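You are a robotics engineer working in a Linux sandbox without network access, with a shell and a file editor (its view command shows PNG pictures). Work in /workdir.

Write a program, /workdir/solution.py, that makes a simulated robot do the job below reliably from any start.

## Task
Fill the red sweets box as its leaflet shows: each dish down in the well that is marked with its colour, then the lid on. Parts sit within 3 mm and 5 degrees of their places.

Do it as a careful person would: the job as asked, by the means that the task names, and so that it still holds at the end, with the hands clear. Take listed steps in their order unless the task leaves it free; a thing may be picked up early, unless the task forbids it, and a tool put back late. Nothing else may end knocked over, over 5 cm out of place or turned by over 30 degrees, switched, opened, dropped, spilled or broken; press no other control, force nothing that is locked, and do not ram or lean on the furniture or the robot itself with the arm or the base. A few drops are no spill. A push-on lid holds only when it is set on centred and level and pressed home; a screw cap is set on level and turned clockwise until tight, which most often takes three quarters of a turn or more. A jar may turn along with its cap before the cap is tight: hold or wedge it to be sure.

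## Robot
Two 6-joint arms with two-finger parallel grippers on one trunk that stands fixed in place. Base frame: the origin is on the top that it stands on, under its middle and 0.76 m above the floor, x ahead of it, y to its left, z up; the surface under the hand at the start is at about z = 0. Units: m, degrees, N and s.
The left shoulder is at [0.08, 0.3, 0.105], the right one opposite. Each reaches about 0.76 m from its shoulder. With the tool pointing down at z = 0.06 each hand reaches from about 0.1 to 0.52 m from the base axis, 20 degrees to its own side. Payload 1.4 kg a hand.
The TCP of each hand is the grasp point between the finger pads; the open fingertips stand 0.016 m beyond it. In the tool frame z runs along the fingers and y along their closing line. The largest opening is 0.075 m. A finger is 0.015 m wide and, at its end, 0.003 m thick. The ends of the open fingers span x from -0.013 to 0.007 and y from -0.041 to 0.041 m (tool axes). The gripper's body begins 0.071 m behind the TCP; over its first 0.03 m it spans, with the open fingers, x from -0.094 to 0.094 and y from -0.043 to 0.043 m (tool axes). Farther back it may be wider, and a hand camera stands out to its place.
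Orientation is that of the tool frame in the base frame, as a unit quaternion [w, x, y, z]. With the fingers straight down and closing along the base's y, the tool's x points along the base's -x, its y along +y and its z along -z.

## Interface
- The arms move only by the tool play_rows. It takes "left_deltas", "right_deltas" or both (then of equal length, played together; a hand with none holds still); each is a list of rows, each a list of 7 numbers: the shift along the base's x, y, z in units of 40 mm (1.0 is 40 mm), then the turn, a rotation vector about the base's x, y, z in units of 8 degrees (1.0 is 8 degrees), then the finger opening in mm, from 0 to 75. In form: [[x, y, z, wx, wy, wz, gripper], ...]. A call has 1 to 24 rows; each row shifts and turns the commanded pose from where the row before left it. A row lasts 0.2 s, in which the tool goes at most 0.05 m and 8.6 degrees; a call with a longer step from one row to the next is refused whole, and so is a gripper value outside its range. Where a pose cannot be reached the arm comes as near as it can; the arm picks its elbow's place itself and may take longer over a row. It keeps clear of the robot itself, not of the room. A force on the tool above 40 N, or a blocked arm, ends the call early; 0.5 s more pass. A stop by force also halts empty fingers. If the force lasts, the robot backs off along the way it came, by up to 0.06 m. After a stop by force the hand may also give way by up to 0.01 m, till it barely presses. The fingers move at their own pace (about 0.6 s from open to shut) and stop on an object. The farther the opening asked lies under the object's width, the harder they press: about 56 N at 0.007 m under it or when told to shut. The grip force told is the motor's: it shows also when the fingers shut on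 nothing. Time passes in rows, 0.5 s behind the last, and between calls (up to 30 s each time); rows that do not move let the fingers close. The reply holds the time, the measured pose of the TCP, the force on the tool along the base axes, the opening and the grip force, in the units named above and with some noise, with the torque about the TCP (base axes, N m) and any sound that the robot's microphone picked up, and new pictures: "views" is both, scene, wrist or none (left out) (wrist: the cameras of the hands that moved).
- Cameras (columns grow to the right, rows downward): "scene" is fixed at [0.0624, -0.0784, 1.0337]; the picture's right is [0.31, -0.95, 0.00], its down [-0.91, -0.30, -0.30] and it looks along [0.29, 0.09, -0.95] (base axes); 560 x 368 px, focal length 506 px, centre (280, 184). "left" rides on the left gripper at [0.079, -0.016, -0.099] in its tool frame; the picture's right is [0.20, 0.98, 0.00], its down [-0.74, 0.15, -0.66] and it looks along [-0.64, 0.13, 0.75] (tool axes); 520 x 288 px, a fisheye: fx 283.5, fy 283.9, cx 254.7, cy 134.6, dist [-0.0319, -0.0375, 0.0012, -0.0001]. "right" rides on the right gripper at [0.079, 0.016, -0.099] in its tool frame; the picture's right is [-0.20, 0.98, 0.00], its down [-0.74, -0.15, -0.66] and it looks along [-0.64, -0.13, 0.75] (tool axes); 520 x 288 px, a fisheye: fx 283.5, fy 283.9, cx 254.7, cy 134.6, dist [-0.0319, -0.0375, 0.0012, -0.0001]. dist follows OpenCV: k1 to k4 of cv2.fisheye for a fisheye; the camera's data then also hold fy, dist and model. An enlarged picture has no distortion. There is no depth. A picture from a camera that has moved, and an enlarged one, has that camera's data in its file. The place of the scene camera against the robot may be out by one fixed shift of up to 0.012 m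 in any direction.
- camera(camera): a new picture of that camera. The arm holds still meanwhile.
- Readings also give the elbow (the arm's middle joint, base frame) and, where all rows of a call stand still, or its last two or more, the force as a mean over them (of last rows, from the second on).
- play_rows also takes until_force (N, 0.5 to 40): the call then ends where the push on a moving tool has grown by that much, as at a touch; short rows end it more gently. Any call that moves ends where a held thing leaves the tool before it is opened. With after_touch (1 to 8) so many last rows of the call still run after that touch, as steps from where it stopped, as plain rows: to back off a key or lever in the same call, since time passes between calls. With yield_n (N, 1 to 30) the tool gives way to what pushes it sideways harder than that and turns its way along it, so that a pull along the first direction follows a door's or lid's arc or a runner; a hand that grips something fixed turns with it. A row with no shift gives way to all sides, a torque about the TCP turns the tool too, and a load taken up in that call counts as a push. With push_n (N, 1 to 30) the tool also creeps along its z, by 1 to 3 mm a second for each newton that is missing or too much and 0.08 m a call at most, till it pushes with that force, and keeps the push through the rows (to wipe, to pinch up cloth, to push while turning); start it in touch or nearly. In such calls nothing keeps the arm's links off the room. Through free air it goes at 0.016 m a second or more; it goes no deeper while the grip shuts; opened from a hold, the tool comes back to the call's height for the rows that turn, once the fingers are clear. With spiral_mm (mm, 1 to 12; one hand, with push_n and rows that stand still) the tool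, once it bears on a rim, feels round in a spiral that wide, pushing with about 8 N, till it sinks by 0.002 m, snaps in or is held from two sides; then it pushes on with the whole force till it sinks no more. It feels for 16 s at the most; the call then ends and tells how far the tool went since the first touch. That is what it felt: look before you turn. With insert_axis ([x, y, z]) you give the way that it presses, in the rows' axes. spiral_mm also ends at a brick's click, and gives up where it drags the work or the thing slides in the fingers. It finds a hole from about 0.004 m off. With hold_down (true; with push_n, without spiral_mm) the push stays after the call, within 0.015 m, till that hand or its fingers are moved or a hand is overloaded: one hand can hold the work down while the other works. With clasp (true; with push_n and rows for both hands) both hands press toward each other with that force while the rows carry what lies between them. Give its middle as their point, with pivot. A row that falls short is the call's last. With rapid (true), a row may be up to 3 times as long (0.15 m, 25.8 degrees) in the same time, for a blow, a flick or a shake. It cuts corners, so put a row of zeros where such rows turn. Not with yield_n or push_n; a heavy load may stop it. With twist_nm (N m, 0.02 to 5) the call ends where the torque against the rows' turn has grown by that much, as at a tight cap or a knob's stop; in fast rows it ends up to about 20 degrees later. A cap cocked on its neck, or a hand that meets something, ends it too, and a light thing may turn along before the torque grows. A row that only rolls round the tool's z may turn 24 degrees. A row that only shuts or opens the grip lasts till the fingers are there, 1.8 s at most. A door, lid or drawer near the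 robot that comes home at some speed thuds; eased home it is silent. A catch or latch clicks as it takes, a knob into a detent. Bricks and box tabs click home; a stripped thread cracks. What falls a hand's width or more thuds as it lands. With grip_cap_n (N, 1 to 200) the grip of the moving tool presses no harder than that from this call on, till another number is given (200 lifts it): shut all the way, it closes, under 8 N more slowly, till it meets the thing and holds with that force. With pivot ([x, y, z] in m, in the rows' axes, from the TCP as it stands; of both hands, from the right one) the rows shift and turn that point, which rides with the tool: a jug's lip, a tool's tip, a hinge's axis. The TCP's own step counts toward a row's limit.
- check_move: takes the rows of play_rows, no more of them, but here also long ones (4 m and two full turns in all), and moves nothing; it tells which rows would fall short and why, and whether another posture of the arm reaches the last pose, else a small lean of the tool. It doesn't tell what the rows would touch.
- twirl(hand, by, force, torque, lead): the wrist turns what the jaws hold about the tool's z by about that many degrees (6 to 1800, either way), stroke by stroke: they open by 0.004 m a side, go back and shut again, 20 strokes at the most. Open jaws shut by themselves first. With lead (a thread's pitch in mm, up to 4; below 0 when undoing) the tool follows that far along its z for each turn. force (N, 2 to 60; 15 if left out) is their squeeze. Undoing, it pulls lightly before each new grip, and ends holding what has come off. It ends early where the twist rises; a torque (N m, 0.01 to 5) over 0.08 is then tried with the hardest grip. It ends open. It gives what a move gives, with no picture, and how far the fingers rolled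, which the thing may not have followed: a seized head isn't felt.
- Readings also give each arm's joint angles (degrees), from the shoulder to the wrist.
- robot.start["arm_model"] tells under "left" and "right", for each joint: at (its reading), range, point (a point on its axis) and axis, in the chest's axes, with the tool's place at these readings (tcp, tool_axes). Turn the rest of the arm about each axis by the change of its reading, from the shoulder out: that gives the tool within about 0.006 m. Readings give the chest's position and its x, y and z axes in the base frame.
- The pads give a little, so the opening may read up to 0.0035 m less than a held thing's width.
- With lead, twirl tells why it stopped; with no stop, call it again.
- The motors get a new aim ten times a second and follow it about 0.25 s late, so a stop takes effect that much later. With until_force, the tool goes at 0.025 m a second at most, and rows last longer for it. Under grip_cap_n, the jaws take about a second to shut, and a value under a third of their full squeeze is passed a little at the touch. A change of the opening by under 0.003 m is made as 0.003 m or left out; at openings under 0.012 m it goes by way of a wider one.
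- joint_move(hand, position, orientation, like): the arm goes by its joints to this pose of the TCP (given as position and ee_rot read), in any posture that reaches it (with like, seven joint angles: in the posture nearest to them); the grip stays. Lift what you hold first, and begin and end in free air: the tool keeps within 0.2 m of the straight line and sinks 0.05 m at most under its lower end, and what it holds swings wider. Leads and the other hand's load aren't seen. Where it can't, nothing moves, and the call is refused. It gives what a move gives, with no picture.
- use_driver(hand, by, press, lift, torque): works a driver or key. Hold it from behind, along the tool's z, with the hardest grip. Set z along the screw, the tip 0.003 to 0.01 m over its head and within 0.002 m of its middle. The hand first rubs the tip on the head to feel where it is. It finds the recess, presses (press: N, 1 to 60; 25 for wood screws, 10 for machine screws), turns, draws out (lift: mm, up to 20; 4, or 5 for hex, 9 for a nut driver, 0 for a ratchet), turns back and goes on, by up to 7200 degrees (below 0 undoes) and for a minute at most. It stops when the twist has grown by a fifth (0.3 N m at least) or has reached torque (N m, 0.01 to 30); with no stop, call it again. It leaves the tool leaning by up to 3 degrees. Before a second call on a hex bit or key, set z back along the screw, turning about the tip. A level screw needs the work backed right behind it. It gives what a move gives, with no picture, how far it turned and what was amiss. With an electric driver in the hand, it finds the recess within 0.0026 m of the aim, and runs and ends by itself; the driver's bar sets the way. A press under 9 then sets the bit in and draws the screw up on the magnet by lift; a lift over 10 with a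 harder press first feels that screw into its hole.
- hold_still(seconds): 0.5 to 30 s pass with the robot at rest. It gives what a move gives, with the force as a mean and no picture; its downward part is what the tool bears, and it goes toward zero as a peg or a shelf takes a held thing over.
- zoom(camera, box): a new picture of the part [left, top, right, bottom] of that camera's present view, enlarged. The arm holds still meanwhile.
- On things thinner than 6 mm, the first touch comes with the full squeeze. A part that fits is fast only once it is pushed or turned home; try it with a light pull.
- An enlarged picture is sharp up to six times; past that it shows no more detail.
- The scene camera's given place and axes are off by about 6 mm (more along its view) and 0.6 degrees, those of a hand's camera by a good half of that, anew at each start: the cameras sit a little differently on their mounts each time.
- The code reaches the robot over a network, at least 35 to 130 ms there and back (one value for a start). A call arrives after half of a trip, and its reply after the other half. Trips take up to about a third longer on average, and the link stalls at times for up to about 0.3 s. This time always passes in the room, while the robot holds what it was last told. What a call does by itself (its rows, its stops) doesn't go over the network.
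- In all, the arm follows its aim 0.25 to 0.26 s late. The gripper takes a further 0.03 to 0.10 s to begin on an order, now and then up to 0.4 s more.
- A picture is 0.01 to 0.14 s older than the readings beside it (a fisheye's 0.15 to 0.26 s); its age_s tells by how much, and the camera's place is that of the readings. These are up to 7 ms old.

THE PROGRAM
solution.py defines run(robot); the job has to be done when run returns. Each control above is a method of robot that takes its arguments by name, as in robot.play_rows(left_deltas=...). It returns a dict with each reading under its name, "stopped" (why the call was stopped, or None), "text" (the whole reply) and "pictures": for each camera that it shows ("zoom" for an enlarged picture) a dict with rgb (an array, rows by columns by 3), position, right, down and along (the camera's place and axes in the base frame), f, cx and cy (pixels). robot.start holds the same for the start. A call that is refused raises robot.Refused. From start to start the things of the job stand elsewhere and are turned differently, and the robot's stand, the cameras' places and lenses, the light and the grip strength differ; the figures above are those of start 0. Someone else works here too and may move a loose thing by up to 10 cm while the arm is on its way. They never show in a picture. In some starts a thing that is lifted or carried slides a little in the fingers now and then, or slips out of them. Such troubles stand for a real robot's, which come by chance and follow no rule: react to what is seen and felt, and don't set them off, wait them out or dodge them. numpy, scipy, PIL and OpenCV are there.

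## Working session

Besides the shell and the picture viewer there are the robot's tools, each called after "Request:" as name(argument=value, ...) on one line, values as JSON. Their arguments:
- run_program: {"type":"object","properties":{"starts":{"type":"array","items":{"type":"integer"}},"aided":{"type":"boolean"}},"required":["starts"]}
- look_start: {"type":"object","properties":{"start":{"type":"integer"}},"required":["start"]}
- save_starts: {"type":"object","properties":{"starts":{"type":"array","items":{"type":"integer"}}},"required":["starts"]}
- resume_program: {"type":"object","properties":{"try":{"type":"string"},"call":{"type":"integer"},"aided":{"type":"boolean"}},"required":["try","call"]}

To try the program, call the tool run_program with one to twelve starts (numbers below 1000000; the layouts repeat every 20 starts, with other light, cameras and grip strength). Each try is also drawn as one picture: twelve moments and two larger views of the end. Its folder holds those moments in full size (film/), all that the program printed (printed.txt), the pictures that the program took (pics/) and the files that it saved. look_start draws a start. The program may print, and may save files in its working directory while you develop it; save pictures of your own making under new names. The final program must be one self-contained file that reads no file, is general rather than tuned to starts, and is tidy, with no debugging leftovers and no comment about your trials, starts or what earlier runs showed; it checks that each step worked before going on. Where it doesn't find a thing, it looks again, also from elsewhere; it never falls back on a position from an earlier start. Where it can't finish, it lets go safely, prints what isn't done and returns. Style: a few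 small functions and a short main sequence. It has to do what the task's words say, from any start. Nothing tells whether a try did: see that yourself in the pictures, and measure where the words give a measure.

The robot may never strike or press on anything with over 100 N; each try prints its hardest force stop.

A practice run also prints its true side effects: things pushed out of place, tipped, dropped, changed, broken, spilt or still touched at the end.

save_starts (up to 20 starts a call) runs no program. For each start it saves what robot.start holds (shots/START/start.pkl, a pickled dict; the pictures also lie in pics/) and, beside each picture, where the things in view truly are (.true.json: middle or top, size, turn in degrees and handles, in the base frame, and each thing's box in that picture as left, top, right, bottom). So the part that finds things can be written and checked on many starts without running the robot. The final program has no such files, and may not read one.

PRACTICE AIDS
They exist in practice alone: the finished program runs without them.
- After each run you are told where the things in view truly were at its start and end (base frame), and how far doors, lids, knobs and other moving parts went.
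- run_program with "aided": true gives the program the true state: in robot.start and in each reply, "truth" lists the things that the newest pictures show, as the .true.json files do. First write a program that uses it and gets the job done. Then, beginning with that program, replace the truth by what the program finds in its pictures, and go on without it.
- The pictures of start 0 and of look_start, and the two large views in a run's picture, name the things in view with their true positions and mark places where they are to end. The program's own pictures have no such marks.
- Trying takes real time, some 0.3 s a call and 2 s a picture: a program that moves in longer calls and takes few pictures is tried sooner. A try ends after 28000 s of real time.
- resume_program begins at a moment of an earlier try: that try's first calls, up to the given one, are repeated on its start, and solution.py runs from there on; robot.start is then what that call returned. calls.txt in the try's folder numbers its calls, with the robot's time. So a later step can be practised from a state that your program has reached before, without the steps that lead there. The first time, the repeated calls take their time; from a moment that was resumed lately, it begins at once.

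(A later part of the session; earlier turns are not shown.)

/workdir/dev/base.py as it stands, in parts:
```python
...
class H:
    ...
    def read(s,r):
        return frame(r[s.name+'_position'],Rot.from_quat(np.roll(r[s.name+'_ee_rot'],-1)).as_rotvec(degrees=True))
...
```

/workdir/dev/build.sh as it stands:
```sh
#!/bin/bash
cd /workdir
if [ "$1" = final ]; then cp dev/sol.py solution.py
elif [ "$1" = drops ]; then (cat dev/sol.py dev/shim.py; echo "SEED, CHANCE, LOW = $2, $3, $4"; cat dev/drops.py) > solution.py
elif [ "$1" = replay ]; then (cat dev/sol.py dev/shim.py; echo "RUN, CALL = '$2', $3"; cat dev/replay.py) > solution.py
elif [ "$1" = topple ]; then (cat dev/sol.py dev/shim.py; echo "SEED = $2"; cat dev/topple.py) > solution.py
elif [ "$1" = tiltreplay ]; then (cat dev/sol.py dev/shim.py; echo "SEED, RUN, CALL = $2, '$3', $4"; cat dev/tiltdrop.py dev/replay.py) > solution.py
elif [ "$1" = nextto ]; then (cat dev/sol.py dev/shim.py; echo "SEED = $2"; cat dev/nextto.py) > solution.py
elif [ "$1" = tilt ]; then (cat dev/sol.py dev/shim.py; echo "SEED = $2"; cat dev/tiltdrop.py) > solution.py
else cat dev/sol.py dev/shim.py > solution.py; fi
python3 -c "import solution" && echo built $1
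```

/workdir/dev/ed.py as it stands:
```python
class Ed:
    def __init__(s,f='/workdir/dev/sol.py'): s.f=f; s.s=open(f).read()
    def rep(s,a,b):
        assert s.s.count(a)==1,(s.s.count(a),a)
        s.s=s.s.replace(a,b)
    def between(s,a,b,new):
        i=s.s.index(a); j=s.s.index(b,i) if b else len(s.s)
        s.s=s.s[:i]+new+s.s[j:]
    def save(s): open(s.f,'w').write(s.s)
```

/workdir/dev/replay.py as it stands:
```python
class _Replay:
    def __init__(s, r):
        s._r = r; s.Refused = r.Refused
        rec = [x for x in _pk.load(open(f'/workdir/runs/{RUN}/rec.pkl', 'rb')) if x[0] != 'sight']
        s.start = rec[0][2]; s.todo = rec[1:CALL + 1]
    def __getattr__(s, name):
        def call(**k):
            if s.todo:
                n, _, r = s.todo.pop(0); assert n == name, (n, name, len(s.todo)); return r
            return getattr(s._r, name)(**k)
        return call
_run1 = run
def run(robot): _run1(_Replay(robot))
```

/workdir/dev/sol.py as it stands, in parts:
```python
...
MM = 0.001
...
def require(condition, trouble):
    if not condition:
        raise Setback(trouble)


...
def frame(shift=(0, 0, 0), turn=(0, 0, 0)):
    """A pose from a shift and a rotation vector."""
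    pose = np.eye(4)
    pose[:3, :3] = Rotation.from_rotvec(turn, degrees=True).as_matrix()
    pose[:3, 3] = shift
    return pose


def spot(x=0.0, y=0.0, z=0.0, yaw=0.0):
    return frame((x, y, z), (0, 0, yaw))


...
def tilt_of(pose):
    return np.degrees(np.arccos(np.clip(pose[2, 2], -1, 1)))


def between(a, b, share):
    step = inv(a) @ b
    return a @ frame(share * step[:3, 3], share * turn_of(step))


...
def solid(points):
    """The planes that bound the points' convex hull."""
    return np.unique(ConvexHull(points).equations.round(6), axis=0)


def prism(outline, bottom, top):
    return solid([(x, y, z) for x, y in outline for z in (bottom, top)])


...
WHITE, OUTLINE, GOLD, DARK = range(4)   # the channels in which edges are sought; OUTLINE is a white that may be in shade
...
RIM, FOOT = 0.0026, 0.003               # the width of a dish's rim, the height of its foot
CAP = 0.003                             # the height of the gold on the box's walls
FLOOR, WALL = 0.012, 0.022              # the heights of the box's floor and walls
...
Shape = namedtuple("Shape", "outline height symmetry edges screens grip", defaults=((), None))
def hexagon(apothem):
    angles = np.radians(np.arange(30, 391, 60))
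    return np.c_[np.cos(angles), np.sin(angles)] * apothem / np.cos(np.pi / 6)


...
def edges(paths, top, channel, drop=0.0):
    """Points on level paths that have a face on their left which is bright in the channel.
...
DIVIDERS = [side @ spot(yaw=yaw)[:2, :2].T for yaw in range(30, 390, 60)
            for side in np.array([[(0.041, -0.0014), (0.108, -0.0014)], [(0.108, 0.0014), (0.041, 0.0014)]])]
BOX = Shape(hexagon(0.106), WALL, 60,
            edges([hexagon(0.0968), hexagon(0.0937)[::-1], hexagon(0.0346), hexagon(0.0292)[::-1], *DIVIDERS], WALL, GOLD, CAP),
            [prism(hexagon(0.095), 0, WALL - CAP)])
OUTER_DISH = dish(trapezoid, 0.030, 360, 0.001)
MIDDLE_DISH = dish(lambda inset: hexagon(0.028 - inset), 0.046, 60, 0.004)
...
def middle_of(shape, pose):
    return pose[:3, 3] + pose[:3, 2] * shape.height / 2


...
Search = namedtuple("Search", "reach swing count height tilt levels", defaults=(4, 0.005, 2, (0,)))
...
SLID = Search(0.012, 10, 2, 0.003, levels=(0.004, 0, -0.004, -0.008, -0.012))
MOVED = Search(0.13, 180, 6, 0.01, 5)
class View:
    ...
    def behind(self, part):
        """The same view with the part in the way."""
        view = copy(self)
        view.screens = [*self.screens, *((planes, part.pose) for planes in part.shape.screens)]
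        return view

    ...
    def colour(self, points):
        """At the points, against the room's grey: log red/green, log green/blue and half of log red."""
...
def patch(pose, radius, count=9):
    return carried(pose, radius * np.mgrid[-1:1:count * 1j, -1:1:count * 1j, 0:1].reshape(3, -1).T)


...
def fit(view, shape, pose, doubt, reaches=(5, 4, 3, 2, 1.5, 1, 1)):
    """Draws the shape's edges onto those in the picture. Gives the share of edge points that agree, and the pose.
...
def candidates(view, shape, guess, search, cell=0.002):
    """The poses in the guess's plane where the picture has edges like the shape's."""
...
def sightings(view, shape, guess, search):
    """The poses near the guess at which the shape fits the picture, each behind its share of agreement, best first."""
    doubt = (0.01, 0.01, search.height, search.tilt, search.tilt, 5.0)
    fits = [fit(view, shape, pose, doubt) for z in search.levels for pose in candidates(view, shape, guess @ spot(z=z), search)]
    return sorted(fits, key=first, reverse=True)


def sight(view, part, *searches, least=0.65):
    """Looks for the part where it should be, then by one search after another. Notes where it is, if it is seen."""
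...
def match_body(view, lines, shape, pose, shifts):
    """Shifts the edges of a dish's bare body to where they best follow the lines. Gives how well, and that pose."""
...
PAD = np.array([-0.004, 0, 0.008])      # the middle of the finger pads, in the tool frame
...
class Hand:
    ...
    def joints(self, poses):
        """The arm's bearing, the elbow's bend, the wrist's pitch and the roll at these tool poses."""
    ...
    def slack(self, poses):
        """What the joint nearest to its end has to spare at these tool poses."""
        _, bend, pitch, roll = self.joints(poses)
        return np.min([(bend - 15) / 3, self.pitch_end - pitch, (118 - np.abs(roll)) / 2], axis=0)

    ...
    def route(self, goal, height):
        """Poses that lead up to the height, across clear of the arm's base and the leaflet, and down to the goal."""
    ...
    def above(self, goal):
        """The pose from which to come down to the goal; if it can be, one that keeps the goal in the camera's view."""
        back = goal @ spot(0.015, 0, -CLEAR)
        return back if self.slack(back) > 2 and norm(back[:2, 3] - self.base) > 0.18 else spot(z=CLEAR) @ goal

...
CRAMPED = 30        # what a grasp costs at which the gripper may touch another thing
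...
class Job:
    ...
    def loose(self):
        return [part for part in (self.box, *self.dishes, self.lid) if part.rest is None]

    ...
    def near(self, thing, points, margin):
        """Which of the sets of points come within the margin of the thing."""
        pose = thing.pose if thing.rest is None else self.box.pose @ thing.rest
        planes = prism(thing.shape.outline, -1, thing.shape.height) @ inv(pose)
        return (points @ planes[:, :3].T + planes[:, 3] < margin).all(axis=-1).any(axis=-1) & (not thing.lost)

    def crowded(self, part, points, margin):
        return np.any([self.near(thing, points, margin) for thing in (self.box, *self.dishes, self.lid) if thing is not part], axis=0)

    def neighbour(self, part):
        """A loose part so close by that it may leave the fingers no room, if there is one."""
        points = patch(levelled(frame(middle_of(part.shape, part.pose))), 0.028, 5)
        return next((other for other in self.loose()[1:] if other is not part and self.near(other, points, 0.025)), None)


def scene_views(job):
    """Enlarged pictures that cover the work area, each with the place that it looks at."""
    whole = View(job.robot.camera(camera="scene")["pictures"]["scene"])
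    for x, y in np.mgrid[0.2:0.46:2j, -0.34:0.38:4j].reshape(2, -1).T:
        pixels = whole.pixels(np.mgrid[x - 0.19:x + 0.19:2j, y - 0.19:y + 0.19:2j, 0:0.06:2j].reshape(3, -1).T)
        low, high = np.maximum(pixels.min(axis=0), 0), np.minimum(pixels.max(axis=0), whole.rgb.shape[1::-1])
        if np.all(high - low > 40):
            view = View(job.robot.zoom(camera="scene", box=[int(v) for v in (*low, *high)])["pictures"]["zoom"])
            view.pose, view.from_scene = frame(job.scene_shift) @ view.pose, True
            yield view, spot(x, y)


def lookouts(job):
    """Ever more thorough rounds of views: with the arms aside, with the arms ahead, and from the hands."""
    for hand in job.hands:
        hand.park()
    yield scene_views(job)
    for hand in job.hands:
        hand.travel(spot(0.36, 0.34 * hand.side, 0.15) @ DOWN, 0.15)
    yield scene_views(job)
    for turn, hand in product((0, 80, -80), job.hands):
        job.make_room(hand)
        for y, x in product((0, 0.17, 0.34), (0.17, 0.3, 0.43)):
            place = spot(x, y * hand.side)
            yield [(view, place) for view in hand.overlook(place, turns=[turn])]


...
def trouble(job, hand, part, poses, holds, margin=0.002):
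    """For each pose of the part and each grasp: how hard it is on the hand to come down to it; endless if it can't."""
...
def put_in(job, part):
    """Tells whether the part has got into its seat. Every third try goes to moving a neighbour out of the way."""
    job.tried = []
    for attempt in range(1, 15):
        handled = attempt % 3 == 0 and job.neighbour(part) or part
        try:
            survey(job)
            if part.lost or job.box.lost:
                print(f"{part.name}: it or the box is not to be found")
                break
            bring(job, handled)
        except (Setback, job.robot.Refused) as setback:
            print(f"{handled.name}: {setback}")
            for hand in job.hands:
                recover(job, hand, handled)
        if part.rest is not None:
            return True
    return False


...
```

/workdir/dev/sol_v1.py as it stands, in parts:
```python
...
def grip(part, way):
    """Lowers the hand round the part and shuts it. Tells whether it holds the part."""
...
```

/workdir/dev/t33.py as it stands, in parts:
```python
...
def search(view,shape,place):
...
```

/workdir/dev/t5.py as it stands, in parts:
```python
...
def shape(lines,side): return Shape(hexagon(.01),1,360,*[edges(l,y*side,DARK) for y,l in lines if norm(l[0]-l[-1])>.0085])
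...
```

View /workdir/tmp/a.png

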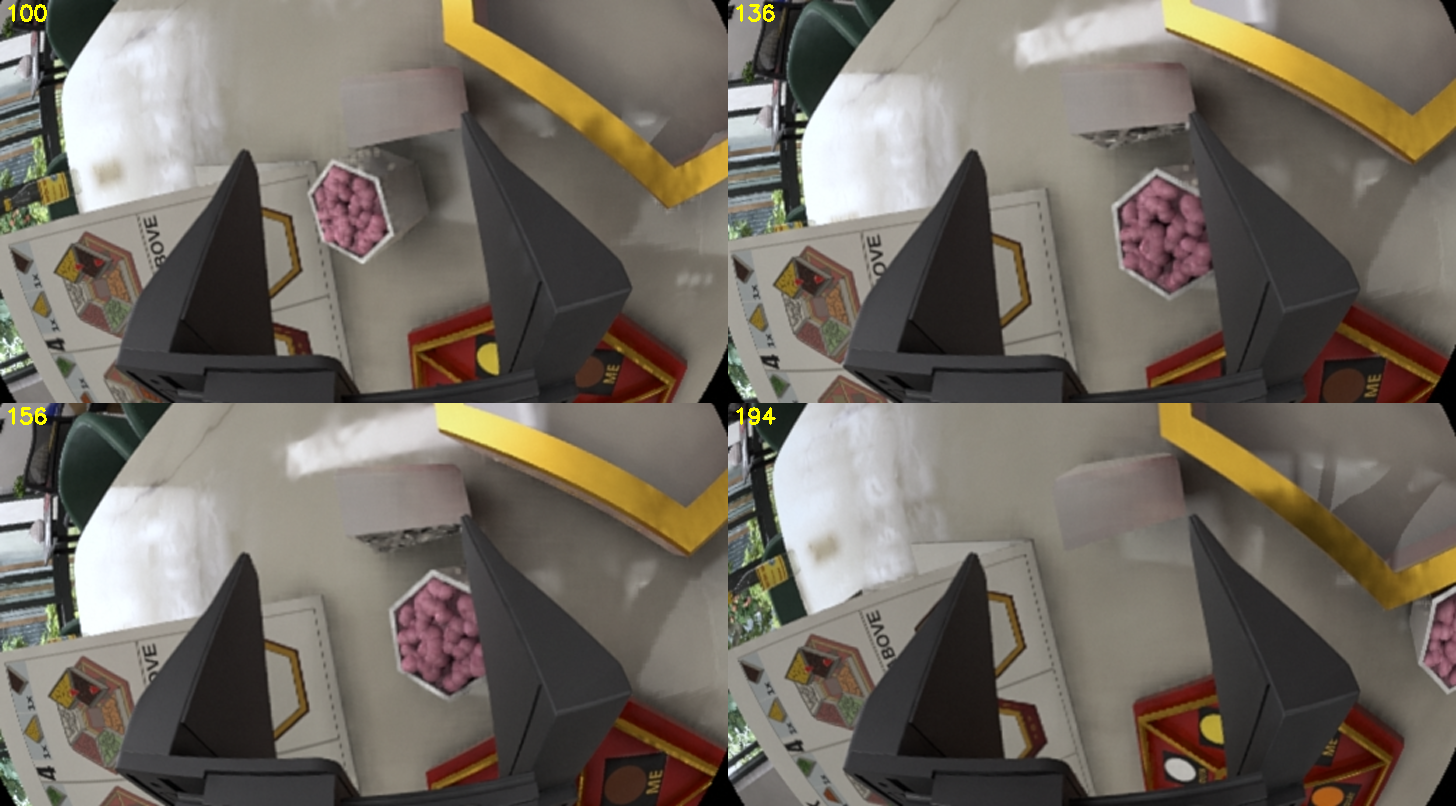

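```bash
cd /workdir/dev; cat > e1.py <<'EOF'
from ed import *
e=Ed()
e.between('''    def crowded(self, part, points, margin):''','''def scene_views(job):''','''    def crowded(self, part, points, margin):
        others = [thing for thing in (self.box, *self.dishes, self.lid) if thing is not part]
        return np.any([self.near(thing, points, margin) for thing in others], axis=0)

    def neighbour(self, part):
        """A loose part so close by that it may leave the fingers no room; if there is none, the part itself."""
        points = patch(frame(middle_of(part.shape, part.pose)), 0.028, 5)
        return next((other for other in self.loose()[1:] if other is not part and self.near(other, points, 0.025)), part)


''')
e.rep('''        handled = attempt % 3 == 0 and job.neighbour(part) or part
''','''        handled = part if attempt % 3 else job.neighbour(part)
''')
e.save()
EOF
python3 e1.py; rm e1.py; awk '{ if (length($0) > 120) c++ ; if (length($0)>m) m=length($0)} END {print c, m}' sol.py; awk 'length($0) > 120 {print FNR": "length($0)}' sol.py | tr '\n' ' '; python3 -m pyflakes sol.py 2>&1 | head
```

```text
22 134
83: 121 121: 123 122: 131 133: 128 369: 128 392: 134 397: 125 416: 127 437: 122 452: 123 588: 123 626: 123 643: 123 704: 121 742: 132 784: 127 797: 124 821: 122 822: 121 843: 123 901: 131 946: 129 
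python3.13: No module named pyflakes
```

```bash
cd /workdir/dev; awk 'length($0) > 120 {print FNR": "$0}' sol.py; python3 - <<'EOF'
import ast,re,collections
s=open('sol.py').read(); t=ast.parse(s)
names=set()
for n in ast.walk(t):
    if isinstance(n,(ast.FunctionDef,ast.ClassDef)): names.add(n.name)
    if isinstance(n,ast.Name) and isinstance(n.ctx,ast.Store): names.add(n.id)
    if isinstance(n,ast.alias): names.add(n.asname or n.name)
    if isinstance(n,ast.Attribute) and isinstance(n.ctx,ast.Store): names.add(n.attr)
print([n for n in names if len(re.findall(r'\b'+n+r'\b',s))<2])
print(sorted([(n.end_lineno-n.lineno+1,n.name) for n in ast.walk(t) if isinstance(n,ast.FunctionDef)])[-8:])
EOF
```

```text
83: WHITE, OUTLINE, GOLD, DARK = range(4)   # the channels in which edges are sought; OUTLINE is a white that may be in shade
121:     lines = [edges([outline(RIM)[::-1]], height, WHITE, 0.002), *(edges([outline(0)], z, OUTLINE) for z in (height, FOOT))]
122:     screens = [prism(outline(1.5 * MM), FOOT + 1.5 * MM, height - 1.5 * MM), prism(outline(0.009), height / 2, height + heap - MM)]
133:             edges([hexagon(0.0968), hexagon(0.0937)[::-1], hexagon(0.0346), hexagon(0.0292)[::-1], *DIVIDERS], WALL, GOLD, CAP),
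369:     fits = [fit(view, shape, pose, doubt) for z in search.levels for pose in candidates(view, shape, guess @ spot(z=z), search)]
392:     shares = [np.sum(agree & these) / max(np.sum(these), 4) for these in (*(counted & (side == i) for i in range(len(sides))), inner)]
397:     """Whether a fit shows this very part: the lid by its broad gold band, a dish by its white rim and its sweets' colour."""
416:     points = np.array([[a + (b - a) * (run + step) for a, b in sides for run in (0.15, 0.4, 0.6, 0.85)] for step in (0, 0.05)])
437:         matches = [match_body(view, lines, shape, spot(*middle, yaw) @ lie, places - middle) for yaw in range(0, 360, 10)]
452: FINGER = solid(MM * np.array([(5, 0, 14), (-6, 0, 14), (-33, 0, -20), (-33, 0, -60), (20, 0, -60), (5, 3, 14), (-6, 3, 14),
588:         poses = [*self.route(self.above(goal), 0.125)[::-1][:-1:2][::-1], goal, spot(*margin * inward, -margin / 2) @ goal]
626:         fits = [fit(view, fingers, self.pose @ upright @ spot(x, 0, z), (0.004,) * 3 + (0.3,) * 3, (8, 6, 4, 3, 2, 1.5, 1))
643:     (0, 38, 14), (-24, 37, -6), (-24, 31, -6), (-33, 37, -20), (-90, 25, -75), (-45, 43, -71), (0, 43, -71), (45, 43, -71),
704:         return next((other for other in self.loose()[1:] if other is not part and self.near(other, points, 0.025)), part)
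742:                 for share, pose in sightings(view, shape, place, MOVED._replace(reach=0.14, count=8 if shape is OUTER_DISH else 3)):
784:     poses = [spot(0, 0, shape.grip[0], yaw + askew) @ frame(turn=(aslant, 0, 0)) @ frame(turn=(0, 180 - lean, 0)) @ frame(-PAD)
797:     return np.where(slack > 1.5, 12 / slack.clip(1.5, 12), np.inf) + CRAMPED * cramped + np.abs(hand.joints(tools)[3]) / 120
821:         costs = trouble(job, hand, part, part.seen_by.get(hand, part.pose), takes) + awkward + put[hand] + effort[:, None]
822:         if aslant or part is not job.loose()[1]:        # the grip sits too deep for a well, or it is not the part's turn
843:         costs = np.array([[tilt_of(goal) / 3 + 80 * np.hypot(goal[0, 3] - 0.28, abs(goal[1, 3]) - 0.2)] for goal in goals])
901:             for share, pose in sightings(view, part.shape, guess, Search(0.07, 60, 3, 0.01, 10) if z else MOVED._replace(tilt=10)):
946:         require(sight(view.behind(job.box), part, SLID, Search(0.025, 25, 6, 0.01, 10), least=0.6), "it is not seen in the hand")
[]
[(18, 'put_in'), (19, 'ways'), (20, 'candidates'), (20, 'edge_offsets'), (20, 'turns'), (21, 'lower_into_box'), (29, 'approach'), (29, 'fit')]
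```

```bash
cd /workdir/dev; cp sol.py sol_v10a.py; cat > e1.py <<'EOF'
from ed import *
e=Ed()
e.rep("# the channels in which edges are sought; OUTLINE is a white that may be in shade","# the channels in which edges are sought; an OUTLINE may lie in shade")
e.rep('''    lines = [edges([outline(RIM)[::-1]], height, WHITE, 0.002), *(edges([outline(0)], z, OUTLINE) for z in (height, FOOT))]
    screens = [prism(outline(1.5 * MM), FOOT + 1.5 * MM, height - 1.5 * MM), prism(outline(0.009), height / 2, height + heap - MM)]
''','''    lines = [edges([outline(RIM)[::-1]], height, WHITE, 0.002),
             edges([outline(0)], height, OUTLINE), edges([outline(0)], FOOT, OUTLINE)]
    screens = [prism(outline(1.5 * MM), FOOT + 1.5 * MM, height - 1.5 * MM),
               prism(outline(0.009), height / 2, height + heap - MM)]
''')
e.rep('''BOX = Shape(hexagon(0.106), WALL, 60,
            edges([hexagon(0.0968), hexagon(0.0937)[::-1], hexagon(0.0346), hexagon(0.0292)[::-1], *DIVIDERS], WALL, GOLD, CAP),
            [prism(hexagon(0.095), 0, WALL - CAP)])
''','''RINGS = [hexagon(0.0968), hexagon(0.0937)[::-1], hexagon(0.0346), hexagon(0.0292)[::-1]]
BOX = Shape(hexagon(0.106), WALL, 60, edges(RINGS + DIVIDERS, WALL, GOLD, CAP), [prism(hexagon(0.095), 0, WALL - CAP)])
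''')
e.rep('''    fits = [fit(view, shape, pose, doubt) for z in search.levels for pose in candidates(view, shape, guess @ spot(z=z), search)]
''','''    fits = [fit(view, shape, pose, doubt)
            for z in search.levels for pose in candidates(view, shape, guess @ spot(z=z), search)]
''')
e.rep('''    shares = [np.sum(agree & these) / max(np.sum(these), 4) for these in (*(counted & (side == i) for i in range(len(sides))), inner)]
''','''    groups = [*(counted & (side == i) for i in range(len(sides))), inner]
    shares = [np.sum(agree & group) / max(np.sum(group), 4) for group in groups]
''')
e.rep('''"""Whether a fit shows this very part: the lid by its broad gold band, a dish by its white rim and its sweets' colour."""''',
'''"""Whether a fit shows this very part: the lid by its broad gold band, a dish by its white rim and its sweets."""''')
e.rep('''    points = np.array([[a + (b - a) * (run + step) for a, b in sides for run in (0.15, 0.4, 0.6, 0.85)] for step in (0, 0.05)])
''','''    points = np.array([[a + (b - a) * (run + step) for a, b in sides for run in (0.15, 0.4, 0.6, 0.85)]
                       for step in (0, 0.05)])
''')
e.rep('''        matches = [match_body(view, lines, shape, spot(*middle, yaw) @ lie, places - middle) for yaw in range(0, 360, 10)]
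''','''        matches = [match_body(view, lines, shape, spot(*middle, yaw) @ lie, places - middle)
                   for yaw in range(0, 360, 10)]
''')
e.rep('''FINGER = solid(MM * np.array([(5, 0, 14), (-6, 0, 14), (-33, 0, -20), (-33, 0, -60), (20, 0, -60), (5, 3, 14), (-6, 3, 14),
                              (10, 12, -20),''','''FINGER = solid(MM * np.array([(5, 0, 14), (-6, 0, 14), (-33, 0, -20), (-33, 0, -60), (20, 0, -60), (5, 3, 14),
                              (-6, 3, 14), (10, 12, -20),''')
e.rep('''        poses = [*self.route(self.above(goal), 0.125)[::-1][:-1:2][::-1], goal, spot(*margin * inward, -margin / 2) @ goal]
''','''        route = self.route(self.above(goal), 0.125)
        poses = [*route[:0:-2][::-1], goal, spot(*margin * inward, -margin / 2) @ goal]
''')
e.rep('''        fits = [fit(view, fingers, self.pose @ upright @ spot(x, 0, z), (0.004,) * 3 + (0.3,) * 3, (8, 6, 4, 3, 2, 1.5, 1))
''','''        doubt, reaches = (0.004, 0.004, 0.004, 0.3, 0.3, 0.3), (8, 6, 4, 3, 2, 1.5, 1)
        fits = [fit(view, fingers, self.pose @ upright @ spot(x, 0, z), doubt, reaches)
''')
e.rep('''    (0, 38, 14), (-24, 37, -6), (-24, 31, -6), (-33, 37, -20), (-90, 25, -75), (-45, 43, -71), (0, 43, -71), (45, 43, -71),
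    (94,''','''    (0, 38, 14), (-24, 37, -6), (-24, 31, -6), (-33, 37, -20), (-90, 25, -75), (-45, 43, -71), (0, 43, -71),
    (45, 43, -71), (94,''')
e.rep('''        return next((other for other in self.loose()[1:] if other is not part and self.near(other, points, 0.025)), part)
''','''        close = (other for other in self.loose()[1:] if other is not part and self.near(other, points, 0.025))
        return next(close, part)
''')
e.rep('''                for share, pose in sightings(view, shape, place, MOVED._replace(reach=0.14, count=8 if shape is OUTER_DISH else 3)):
''','''                search = MOVED._replace(reach=0.14, count=8 if shape is OUTER_DISH else 3)
                for share, pose in sightings(view, shape, place, search):
''')
e.rep('''    poses = [spot(0, 0, shape.grip[0], yaw + askew) @ frame(turn=(aslant, 0, 0)) @ frame(turn=(0, 180 - lean, 0)) @ frame(-PAD)
             for yaw, lean in zip(yaws, leans)]
''','''    poses = [spot(0, 0, shape.grip[0], yaw + askew) @ frame(turn=(aslant, 0, 0)) @ frame(turn=(0, 180 - lean, 0))
             @ frame(-PAD) for yaw, lean in zip(yaws, leans)]
''')
e.rep('''    return np.where(slack > 1.5, 12 / slack.clip(1.5, 12), np.inf) + CRAMPED * cramped + np.abs(hand.joints(tools)[3]) / 120
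''','''    roll = np.abs(hand.joints(tools)[3])
    return np.where(slack > 1.5, 12 / slack.clip(1.5, 12), np.inf) + CRAMPED * cramped + roll / 120
''')
e.rep('''        costs = trouble(job, hand, part, part.seen_by.get(hand, part.pose), takes) + awkward + put[hand] + effort[:, None]
        if aslant or part is not job.loose()[1]:        # the grip sits too deep for a well, or it is not the part's turn
''','''        get = trouble(job, hand, part, part.seen_by.get(hand, part.pose), takes)
        costs = get + awkward + put[hand] + effort[:, None]
        if aslant or part is not job.loose()[1]:    # the grip sits too deep for a well, or it is not the part's turn
''')
e.rep('''    for hand in job.hands:
        costs = np.array([[tilt_of(goal) / 3 + 80 * np.hypot(goal[0, 3] - 0.28, abs(goal[1, 3]) - 0.2)] for goal in goals])
''','''    effort = [tilt_of(goal) / 3 + 80 * np.hypot(goal[0, 3] - 0.28, abs(goal[1, 3]) - 0.2) for goal in goals]
    for hand in job.hands:
        costs = np.array(effort)[:, None]
''')
e.rep('''            for share, pose in sightings(view, part.shape, guess, Search(0.07, 60, 3, 0.01, 10) if z else MOVED._replace(tilt=10)):
''','''            search = Search(0.07, 60, 3, 0.01, 10) if z else MOVED._replace(tilt=10)
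            for share, pose in sightings(view, part.shape, guess, search):
''')
e.rep('''        require(sight(view.behind(job.box), part, SLID, Search(0.025, 25, 6, 0.01, 10), least=0.6), "it is not seen in the hand")
''','''        seen = sight(view.behind(job.box), part, SLID, Search(0.025, 25, 6, 0.01, 10), least=0.6)
        require(seen, "it is not seen in the hand")
''')
e.save()
EOF
python3 e1.py; rm e1.py; awk 'length($0) > 120 {print FNR": "$0}' sol.py; python3 - <<'EOF'
for n in range(3,12):
    r=list(range(n)); assert r[::-1][:-1:2][::-1]==r[:0:-2][::-1]
import sol, sol_v10a as o, numpy as np
for n in ('BOX','OUTER_DISH','MIDDLE_DISH','LID'):
    a,b=getattr(sol,n),getattr(o,n); assert np.array_equal(a.edges,b.edges); assert all(np.array_equal(x,y) for x,y in zip(a.screens,b.screens))
assert np.array_equal(sol.PROBES,o.PROBES) and np.array_equal(sol.FINGER,o.FINGER); print('same')
EOF
cd ..; dev/build.sh final; cmp solution.py dev/sol.py; wc -l solution.py
```

```text
same
built final
1124 solution.py
```

Request:
run_program(starts=[300,301,302,303,304,305,306,307,308,309,310,311])

```text
start 300: the program ran to its end; ended at 358 s after 358 calls; force stops 0; side effects: none; picture: runs/034_start300/film.png
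truly, at the start (base frame, m): sweets box base middle [0.359, -0.008, 0.011], turned -91.0 degrees; coconut dish middle [0.18, 0.171, 0.015], turned -92.0 degrees; melon seed dish middle [0.432, 0.192, 0.015], turned -90.0 degrees; winter melon dish middle [0.184, 0.3, 0.015], turned -23.0 degrees; kumquat dish middle [0.344, 0.194, 0.015], turned -83.0 degrees; tamarind dish middle [0.305, 0.362, 0.015], turned -108.0 degrees; ginger dish middle [0.411, 0.327, 0.015], turned -82.0 degrees; lotus seed dish middle [0.174, 0.019, 0.023], turned -61.0 degrees; sweets box lid middle [0.255, -0.298, 0.041], turned -81.0 degrees; sweets box leaflet middle [0.608, 0.108, 0.133], turned -88.0 degrees; dining chair middle [0.55, 0.403, -0.342], turned 0.0 degrees
truly, at the end (base frame, m): sweets box base middle [0.359, -0.008, 0.011], turned -91.0 degrees; coconut dish middle [0.423, -0.01, 0.027], turned -91.0 degrees; melon seed dish middle [0.392, 0.046, 0.027], turned -31.0 degrees; winter melon dish middle [0.329, 0.048, 0.027], turned 29.0 degrees; kumquat dish middle [0.295, -0.006, 0.027], turned 89.0 degrees; tamarind dish middle [0.325, -0.063, 0.027], turned 149.0 degrees; ginger dish middle [0.39, -0.064, 0.027], turned -152.0 degrees; lotus seed dish middle [0.359, -0.008, 0.035], turned -91.0 degrees; sweets box lid middle [0.358, -0.009, 0.053], turned -31.0 degrees
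The box is filled and closed.

start 301: the program ran to its end; ended at 623 s after 403 calls; force stops 0; side effects: none; picture: runs/034_start301/film.png
truly, at the start (base frame, m): sweets box base middle [0.355, 0.0, 0.011], turned -90.0 degrees; coconut dish middle [0.166, 0.056, 0.015], turned -75.0 degrees; melon seed dish middle [0.417, 0.199, 0.015], turned -68.0 degrees; winter melon dish middle [0.265, 0.325, 0.015], turned -90.0 degrees; kumquat dish middle [0.182, 0.201, 0.015], turned -45.0 degrees; tamarind dish middle [0.345, 0.34, 0.015], turned -91.0 degrees; ginger dish middle [0.466, 0.342, 0.015], turned -105.0 degrees; lotus seed dish middle [0.47, -0.165, 0.023], turned -80.0 degrees; sweets box lid middle [0.283, -0.276, 0.041], turned -101.0 degrees; sweets box leaflet middle [0.619, 0.02, 0.133], turned -90.0 degrees
truly, at the end (base frame, m): sweets box base middle [0.355, 0.0, 0.011], turned -90.0 degrees; coconut dish middle [0.419, 0.0, 0.027], turned -90.0 degrees; melon seed dish middle [0.387, 0.055, 0.027], turned -30.0 degrees; winter melon dish middle [0.323, 0.055, 0.027], turned 31.0 degrees; kumquat dish middle [0.29, 0.0, 0.027], turned 90.0 degrees; tamarind dish middle [0.323, -0.055, 0.027], turned 150.0 degrees; ginger dish middle [0.387, -0.056, 0.027], turned -150.0 degrees; lotus seed dish middle [0.354, 0.0, 0.035], turned -150.0 degrees; sweets box lid middle [0.354, -0.001, 0.053], turned -90.0 degrees
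orange: it slipped out of the fingers
pink: it slipped out of the fingers
pink: the fingers do not get round it
pink: the fingers do not get round it
The box is filled and closed.

start 302: the program ran to its end; ended at 502 s after 420 calls; force stops 0; side effects: none; picture: runs/034_start302/film.png
truly, at the start (base frame, m): sweets box base middle [0.355, 0.0, 0.011], turned -90.0 degrees; coconut dish middle [0.261, 0.204, 0.015], turned -83.0 degrees; melon seed dish middle [0.412, 0.202, 0.015], turned -90.0 degrees; winter melon dish middle [0.155, 0.228, 0.015], turned -84.0 degrees; kumquat dish middle [0.157, 0.043, 0.015], turned 85.0 degrees; tamarind dish middle [0.254, 0.351, 0.015], turned -118.0 degrees; ginger dish middle [0.478, 0.336, 0.015], turned -72.0 degrees; lotus seed dish middle [0.47, -0.165, 0.023], turned -80.0 degrees; sweets box lid middle [0.311, -0.308, 0.041], turned -93.0 degrees; sweets box leaflet middle [0.639, 0.113, 0.133], turned -91.0 degrees; dining chair middle [0.55, 0.403, -0.342], turned 0.0 degrees
truly, at the end (base frame, m): sweets box base middle [0.355, 0.0, 0.011], turned -90.0 degrees; coconut dish middle [0.419, 0.0, 0.027], turned -90.0 degrees; melon seed dish middle [0.387, 0.056, 0.027], turned -30.0 degrees; winter melon dish middle [0.323, 0.056, 0.027], turned 30.0 degrees; kumquat dish middle [0.291, -0.001, 0.027], turned 90.0 degrees; tamarind dish middle [0.323, -0.055, 0.027], turned 150.0 degrees; ginger dish middle [0.387, -0.056, 0.027], turned -150.0 degrees; lotus seed dish middle [0.355, 0.0, 0.035], turned -90.0 degrees; sweets box lid middle [0.354, 0.001, 0.053], turned -30.0 degrees
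red: it is not where it was
green: the fingers do not get round it
green: it slipped out of the fingers
brown: it slipped out of the fingers
brown: it slipped out of the fingers
The box is filled and closed.

start 303: the program ran to its end; ended at 331 s after 263 calls; force stops 0; side effects: none; picture: runs/034_start303/film.png
truly, at the start (base frame, m): sweets box base middle [0.307, 0.005, 0.011], turned -4.0 degrees; coconut dish middle [0.205, 0.2, 0.015], turned -92.0 degrees; melon seed dish middle [0.448, 0.199, 0.015], turned -84.0 degrees; winter melon dish middle [0.193, 0.319, 0.015], turned 157.0 degrees; kumquat dish middle [0.339, 0.2, 0.015], turned -85.0 degrees; tamarind dish middle [0.332, 0.33, 0.015], turned -67.0 degrees; ginger dish middle [0.433, 0.351, 0.015], turned -77.0 degrees; lotus seed dish middle [0.492, -0.165, 0.023], turned -84.0 degrees; sweets box lid middle [0.301, -0.318, 0.041], turned -95.0 degrees; sweets box leaflet middle [0.614, 0.115, 0.133], turned -89.0 degrees
truly, at the end (base frame, m): sweets box base middle [0.307, 0.005, 0.011], turned -4.0 degrees; coconut dish middle [0.312, 0.07, 0.027], turned -4.0 degrees; melon seed dish middle [0.253, 0.041, 0.027], turned 56.0 degrees; winter melon dish middle [0.249, -0.022, 0.027], turned 116.0 degrees; kumquat dish middle [0.303, -0.059, 0.027], turned 176.0 degrees; tamarind dish middle [0.36, -0.031, 0.027], turned -124.0 degrees; ginger dish middle [0.365, 0.033, 0.027], turned -64.0 degrees; lotus seed dish middle [0.307, 0.005, 0.035], turned -64.0 degrees; sweets box lid middle [0.307, 0.005, 0.053], turned -64.0 degrees
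The box is filled and closed.

start 304: the program ran to its end; ended at 331 s after 306 calls; force stops 0; side effects: none; picture: runs/034_start304/film.png
truly, at the start (base frame, m): sweets box base middle [0.355, 0.0, 0.011], turned -90.0 degrees; coconut dish middle [0.169, 0.092, 0.015], turned -32.0 degrees; melon seed dish middle [0.455, 0.198, 0.015], turned -95.0 degrees; winter melon dish middle [0.17, 0.305, 0.015], turned -93.0 degrees; kumquat dish middle [0.289, 0.201, 0.015], turned -107.0 degrees; tamarind dish middle [0.33, 0.353, 0.015], turned -91.0 degrees; ginger dish middle [0.445, 0.365, 0.015], turned -85.0 degrees; lotus seed dish middle [0.47, -0.165, 0.023], turned -80.0 degrees; sweets box lid middle [0.319, -0.277, 0.041], turned -88.0 degrees; sweets box leaflet middle [0.615, 0.065, 0.133], turned -90.0 degrees
truly, at the end (base frame, m): sweets box base middle [0.355, 0.0, 0.011], turned -90.0 degrees; coconut dish middle [0.419, 0.0, 0.027], turned -90.0 degrees; melon seed dish middle [0.387, 0.055, 0.027], turned -30.0 degrees; winter melon dish middle [0.322, 0.055, 0.027], turned 30.0 degrees; kumquat dish middle [0.291, 0.001, 0.027], turned 90.0 degrees; tamarind dish middle [0.322, -0.055, 0.027], turned 150.0 degrees; ginger dish middle [0.387, -0.056, 0.027], turned -150.0 degrees; lotus seed dish middle [0.355, 0.0, 0.035], turned -90.0 degrees; sweets box lid middle [0.354, -0.001, 0.053], turned -30.0 degrees
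The box is filled and closed.

start 305: the program ran to its end; ended at 375 s after 326 calls; force stops 0; side effects: none; picture: runs/034_start305/film.png
truly, at the start (base frame, m): sweets box base middle [0.355, 0.0, 0.011], turned -90.0 degrees; coconut dish middle [0.139, 0.106, 0.015], turned -70.0 degrees; melon seed dish middle [0.466, 0.195, 0.015], turned -100.0 degrees; winter melon dish middle [0.203, 0.342, 0.015], turned 4.0 degrees; kumquat dish middle [0.348, 0.202, 0.015], turned -79.0 degrees; tamarind dish middle [0.349, 0.334, 0.015], turned -74.0 degrees; ginger dish middle [0.46, 0.34, 0.015], turned -102.0 degrees; lotus seed dish middle [0.47, -0.165, 0.023], turned -80.0 degrees; sweets box lid middle [0.293, -0.311, 0.041], turned -106.0 degrees; sweets box leaflet middle [0.62, 0.036, 0.133], turned -91.0 degrees; dining chair middle [0.55, 0.403, -0.342], turned 0.0 degrees
truly, at the end (base frame, m): sweets box base middle [0.355, 0.0, 0.011], turned -90.0 degrees; coconut dish middle [0.419, 0.0, 0.027], turned -90.0 degrees; melon seed dish middle [0.387, 0.056, 0.027], turned -30.0 degrees; winter melon dish middle [0.323, 0.056, 0.027], turned 30.0 degrees; kumquat dish middle [0.29, -0.001, 0.027], turned 90.0 degrees; tamarind dish middle [0.322, -0.055, 0.027], turned 150.0 degrees; ginger dish middle [0.388, -0.055, 0.027], turned -150.0 degrees; lotus seed dish middle [0.354, 0.0, 0.035], turned -90.0 degrees; sweets box lid middle [0.354, 0.001, 0.053], turned -90.0 degrees
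orange: it slipped out of the fingers
green: it slipped out of the fingers
The box is filled and closed.

start 306: the program ran to its end; ended at 386 s after 326 calls; force stops 0; side effects: none; picture: runs/034_start306/film.png
truly, at the start (base frame, m): sweets box base middle [0.355, 0.0, 0.011], turned -90.0 degrees; coconut dish middle [0.162, 0.013, 0.015], turned -178.0 degrees; melon seed dish middle [0.449, 0.202, 0.015], turned -81.0 degrees; winter melon dish middle [0.196, 0.268, 0.015], turned 123.0 degrees; kumquat dish middle [0.358, 0.195, 0.015], turned -82.0 degrees; tamarind dish middle [0.323, 0.324, 0.015], turned -85.0 degrees; ginger dish middle [0.495, 0.343, 0.015], turned -82.0 degrees; lotus seed dish middle [0.47, -0.165, 0.023], turned -80.0 degrees; sweets box lid middle [0.314, -0.296, 0.041], turned -85.0 degrees; sweets box leaflet middle [0.631, 0.025, 0.133], turned -88.0 degrees
truly, at the end (base frame, m): sweets box base middle [0.355, 0.0, 0.011], turned -90.0 degrees; coconut dish middle [0.419, 0.0, 0.027], turned -91.0 degrees; melon seed dish middle [0.386, 0.056, 0.027], turned -30.0 degrees; winter melon dish middle [0.323, 0.056, 0.027], turned 30.0 degrees; kumquat dish middle [0.291, 0.0, 0.027], turned 90.0 degrees; tamarind dish middle [0.322, -0.056, 0.027], turned 150.0 degrees; ginger dish middle [0.387, -0.055, 0.027], turned -150.0 degrees; lotus seed dish middle [0.355, 0.0, 0.035], turned -90.0 degrees; sweets box lid middle [0.354, -0.001, 0.053], turned -30.0 degrees
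red: it slipped out of the fingers
white: it slipped out of the fingers
green: it slipped out of the fingers
The box is filled and closed.

start 307: the program ran to its end; ended at 489 s after 358 calls; force stops 0; side effects: none; picture: runs/034_start307/film.png
truly, at the start (base frame, m): sweets box base middle [0.355, 0.0, 0.011], turned -90.0 degrees; coconut dish middle [0.213, 0.269, 0.015], turned -163.0 degrees; melon seed dish middle [0.441, 0.191, 0.015], turned -86.0 degrees; winter melon dish middle [0.173, 0.384, 0.015], turned -159.0 degrees; kumquat dish middle [0.364, 0.207, 0.015], turned -89.0 degrees; tamarind dish middle [0.339, 0.348, 0.015], turned -94.0 degrees; ginger dish middle [0.491, 0.352, 0.015], turned -105.0 degrees; lotus seed dish middle [0.471, -0.165, 0.023], turned -81.0 degrees; sweets box lid middle [0.302, -0.291, 0.041], turned -97.0 degrees; sweets box leaflet middle [0.626, 0.024, 0.133], turned -92.0 degrees
truly, at the end (base frame, m): sweets box base middle [0.355, 0.0, 0.011], turned -90.0 degrees; coconut dish middle [0.419, 0.0, 0.027], turned -91.0 degrees; melon seed dish middle [0.387, 0.056, 0.027], turned -30.0 degrees; winter melon dish middle [0.323, 0.056, 0.027], turned 30.0 degrees; kumquat dish middle [0.29, -0.001, 0.027], turned 90.0 degrees; tamarind dish middle [0.322, -0.055, 0.027], turned 150.0 degrees; ginger dish middle [0.387, -0.056, 0.027], turned -150.0 degrees; lotus seed dish middle [0.355, 0.0, 0.035], turned -90.0 degrees; sweets box lid middle [0.355, -0.001, 0.053], turned -30.0 degrees
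The box is filled and closed.

start 308: the program ran to its end; ended at 1216 s after 654 calls; force stops 0; side effects: none; picture: runs/034_start308/film.png
truly, at the start (base frame, m): sweets box base middle [0.355, 0.0, 0.011], turned -90.0 degrees; coconut dish middle [0.163, -0.003, 0.015], turned -50.0 degrees; melon seed dish middle [0.445, 0.2, 0.015], turned -94.0 degrees; winter melon dish middle [0.195, 0.379, 0.015], turned 96.0 degrees; kumquat dish middle [0.261, 0.206, 0.015], turned -102.0 degrees; tamarind dish middle [0.302, 0.346, 0.015], turned -87.0 degrees; ginger dish middle [0.459, 0.338, 0.015], turned -98.0 degrees; lotus seed dish middle [0.466, -0.165, 0.023], turned -84.0 degrees; sweets box lid middle [0.274, -0.271, 0.041], turned -98.0 degrees; sweets box leaflet middle [0.624, 0.04, 0.133], turned -93.0 degrees
truly, at the end (base frame, m): sweets box base middle [0.355, 0.0, 0.011], turned -90.0 degrees; coconut dish middle [0.419, 0.0, 0.027], turned -89.0 degrees; melon seed dish middle [0.386, 0.056, 0.027], turned -30.0 degrees; winter melon dish middle [0.323, 0.055, 0.027], turned 30.0 degrees; kumquat dish middle [0.291, 0.001, 0.027], turned 90.0 degrees; tamarind dish middle [0.387, 0.345, 0.026], turned -139.0 degrees; ginger dish middle [0.459, 0.338, 0.015], turned -98.0 degrees; lotus seed dish middle [0.466, -0.165, 0.023], turned -84.0 degrees; sweets box lid middle [0.274, -0.271, 0.041], turned -98.0 degrees
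red: it is not where it was
red: it is not where it was
red: it is not where it was
yellow: it is not where it was
yellow: it is not where it was
yellow: it is not where it was
yellow: it is not where it was
yellow: it is not where it was
yellow: it is not where it was
yellow: it is not where it was
yellow: it is not where it was
yellow: it is not where it was
yellow: it is not where it was
yellow: it is not where it was
yellow: it is not where it was
yellow: it is not where it was
yellow: it is not where it was
Not in place: yellow, brown, pink, lid.

start 309: the program ran to its end; ended at 352 s after 281 calls; force stops 0; side effects: none; picture: runs/034_start309/film.png
truly, at the start (base frame, m): sweets box base middle [0.355, 0.0, 0.011], turned -90.0 degrees; coconut dish middle [0.159, 0.048, 0.015], turned 92.0 degrees; melon seed dish middle [0.435, 0.199, 0.015], turned -90.0 degrees; winter melon dish middle [0.207, 0.324, 0.015], turned 143.0 degrees; kumquat dish middle [0.349, 0.23, 0.015], turned -79.0 degrees; tamarind dish middle [0.212, 0.197, 0.015], turned -100.0 degrees; ginger dish middle [0.464, 0.323, 0.015], turned -89.0 degrees; lotus seed dish middle [0.47, -0.165, 0.023], turned -80.0 degrees; sweets box lid middle [0.293, -0.315, 0.041], turned -89.0 degrees; sweets box leaflet middle [0.629, 0.045, 0.133], turned -87.0 degrees
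truly, at the end (base frame, m): sweets box base middle [0.355, 0.0, 0.011], turned -90.0 degrees; coconut dish middle [0.418, 0.0, 0.027], turned -90.0 degrees; melon seed dish middle [0.387, 0.056, 0.027], turned -30.0 degrees; winter melon dish middle [0.324, 0.056, 0.027], turned 30.0 degrees; kumquat dish middle [0.291, 0.0, 0.027], turned 90.0 degrees; tamarind dish middle [0.322, -0.055, 0.027], turned 150.0 degrees; ginger dish middle [0.387, -0.056, 0.027], turned -150.0 degrees; lotus seed dish middle [0.354, 0.0, 0.035], turned -90.0 degrees; sweets box lid middle [0.354, -0.001, 0.053], turned -30.0 degrees
white: it slipped out of the fingers
The box is filled and closed.

start 310: the program ran to its end; ended at 360 s after 324 calls; force stops 0; side effects: none; picture: runs/034_start310/film.png
truly, at the start (base frame, m): sweets box base middle [0.261, 0.037, 0.011], turned 1.0 degrees; coconut dish middle [0.202, 0.229, 0.015], turned -31.0 degrees; melon seed dish middle [0.438, 0.237, 0.015], turned -89.0 degrees; winter melon dish middle [0.152, 0.405, 0.015], turned -122.0 degrees; kumquat dish middle [0.305, 0.236, 0.015], turned -90.0 degrees; tamarind dish middle [0.291, 0.391, 0.015], turned -83.0 degrees; ginger dish middle [0.407, 0.369, 0.015], turned -111.0 degrees; lotus seed dish middle [0.443, -0.002, 0.023], turned -46.0 degrees; sweets box lid middle [0.304, -0.21, 0.041], turned -92.0 degrees; sweets box leaflet middle [0.628, 0.122, 0.133], turned -87.0 degrees
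truly, at the end (base frame, m): sweets box base middle [0.261, 0.036, 0.011], turned 1.0 degrees; coconut dish middle [0.26, 0.1, 0.027], turned 1.0 degrees; melon seed dish middle [0.204, 0.067, 0.027], turned 61.0 degrees; winter melon dish middle [0.205, 0.004, 0.027], turned 121.0 degrees; kumquat dish middle [0.261, -0.028, 0.027], turned -179.0 degrees; tamarind dish middle [0.317, 0.005, 0.027], turned -119.0 degrees; ginger dish middle [0.316, 0.07, 0.027], turned -59.0 degrees; lotus seed dish middle [0.261, 0.036, 0.035], turned -59.0 degrees; sweets box lid middle [0.261, 0.035, 0.053], turned -59.0 degrees
green: it is not where it was
green: it is not where it was
The box is filled and closed.

start 311: the program ran to its end; ended at 325 s after 264 calls; force stops 0; side effects: none; picture: runs/034_start311/film.png
truly, at the start (base frame, m): sweets box base middle [0.355, 0.0, 0.011], turned -90.0 degrees; coconut dish middle [0.179, 0.113, 0.015], turned -8.0 degrees; melon seed dish middle [0.45, 0.206, 0.015], turned -89.0 degrees; winter melon dish middle [0.265, 0.325, 0.015], turned -90.0 degrees; kumquat dish middle [0.345, 0.204, 0.015], turned -87.0 degrees; tamarind dish middle [0.167, 0.231, 0.015], turned 69.0 degrees; ginger dish middle [0.51, 0.348, 0.015], turned -87.0 degrees; lotus seed dish middle [0.47, -0.165, 0.023], turned -80.0 degrees; sweets box lid middle [0.237, -0.278, 0.041], turned -95.0 degrees; sweets box leaflet middle [0.622, 0.047, 0.133], turned -88.0 degrees
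truly, at the end (base frame, m): sweets box base middle [0.355, 0.0, 0.011], turned -90.0 degrees; coconut dish middle [0.419, 0.0, 0.027], turned -89.0 degrees; melon seed dish middle [0.387, 0.055, 0.027], turned -30.0 degrees; winter melon dish middle [0.322, 0.056, 0.027], turned 30.0 degrees; kumquat dish middle [0.29, -0.001, 0.027], turned 90.0 degrees; tamarind dish middle [0.322, -0.056, 0.027], turned 150.0 degrees; ginger dish middle [0.386, -0.056, 0.027], turned -150.0 degrees; lotus seed dish middle [0.355, 0.0, 0.035], turned -90.0 degrees; sweets box lid middle [0.354, 0.0, 0.053], turned -30.0 degrees
The box is filled and closed.
```

View /workdir/runs/034_start308/film.png

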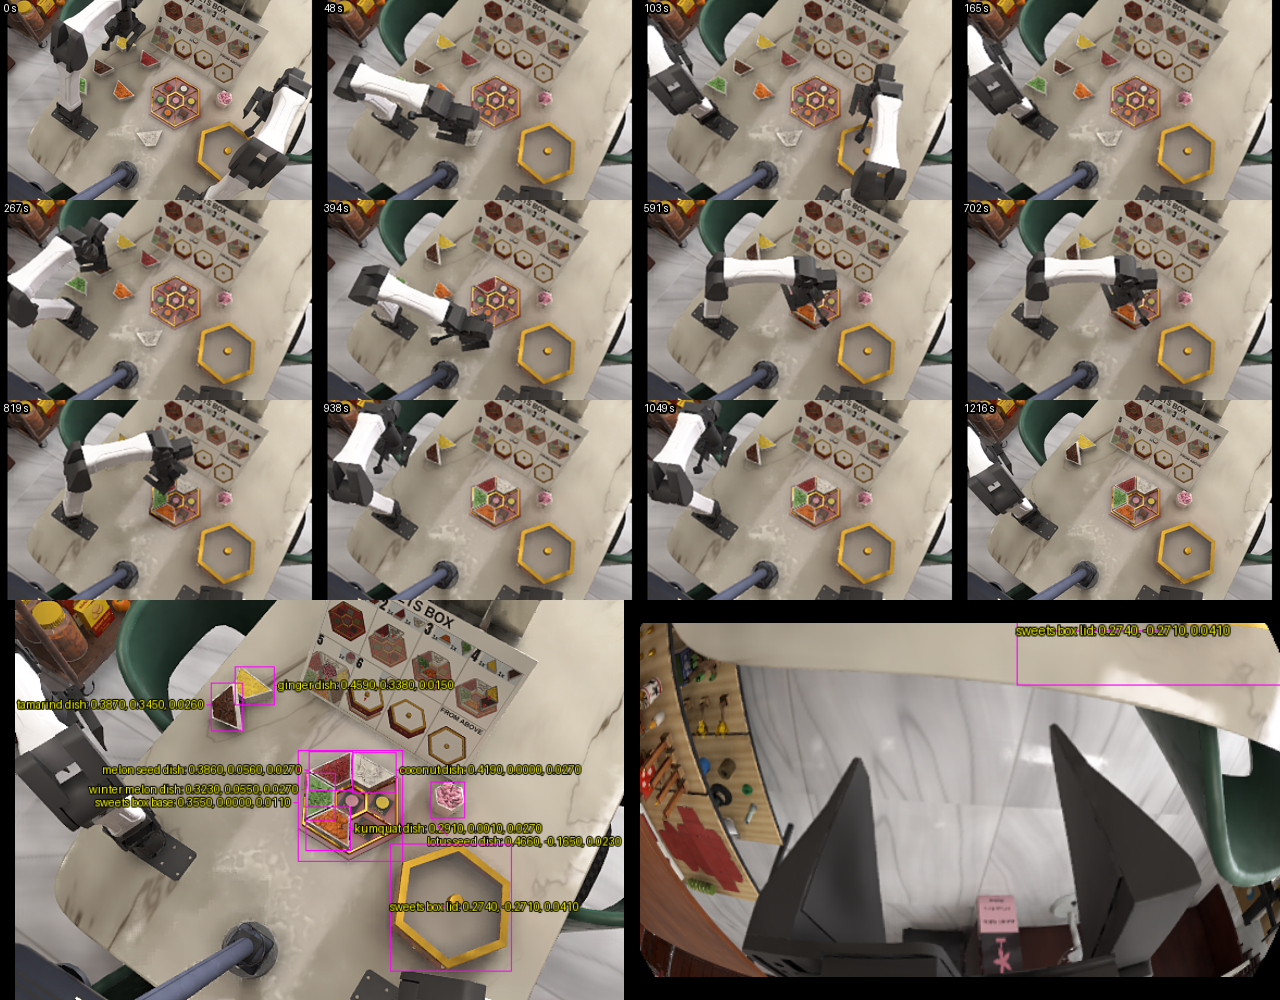

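```bash
cd /workdir; ls runs/034_start308; ls runs/034_start308/pics | wc -l; head -5 runs/034_start308/calls.txt | cut -c1-200; cat dev/replay.py
```

```text
calls.txt
film
film.png
pics
printed.txt
solution.py
692
1 0.1 s camera
2 0.3 s camera
3 5.1 s play_rows
4 9.7 s play_rows
5 9.7 s camera
class _Replay:
    def __init__(s, r):
        s._r = r; s.Refused = r.Refused
        rec = [x for x in _pk.load(open(f'/workdir/runs/{RUN}/rec.pkl', 'rb')) if x[0] != 'sight']
        s.start = rec[0][2]; s.todo = rec[1:CALL + 1]
    def __getattr__(s, name):
        def call(**k):
            if s.todo:
                n, _, r = s.todo.pop(0); assert n == name, (n, name, len(s.todo)); return r
            return getattr(s._r, name)(**k)
        return call
_run1 = run
def run(robot): _run1(_Replay(robot))
```

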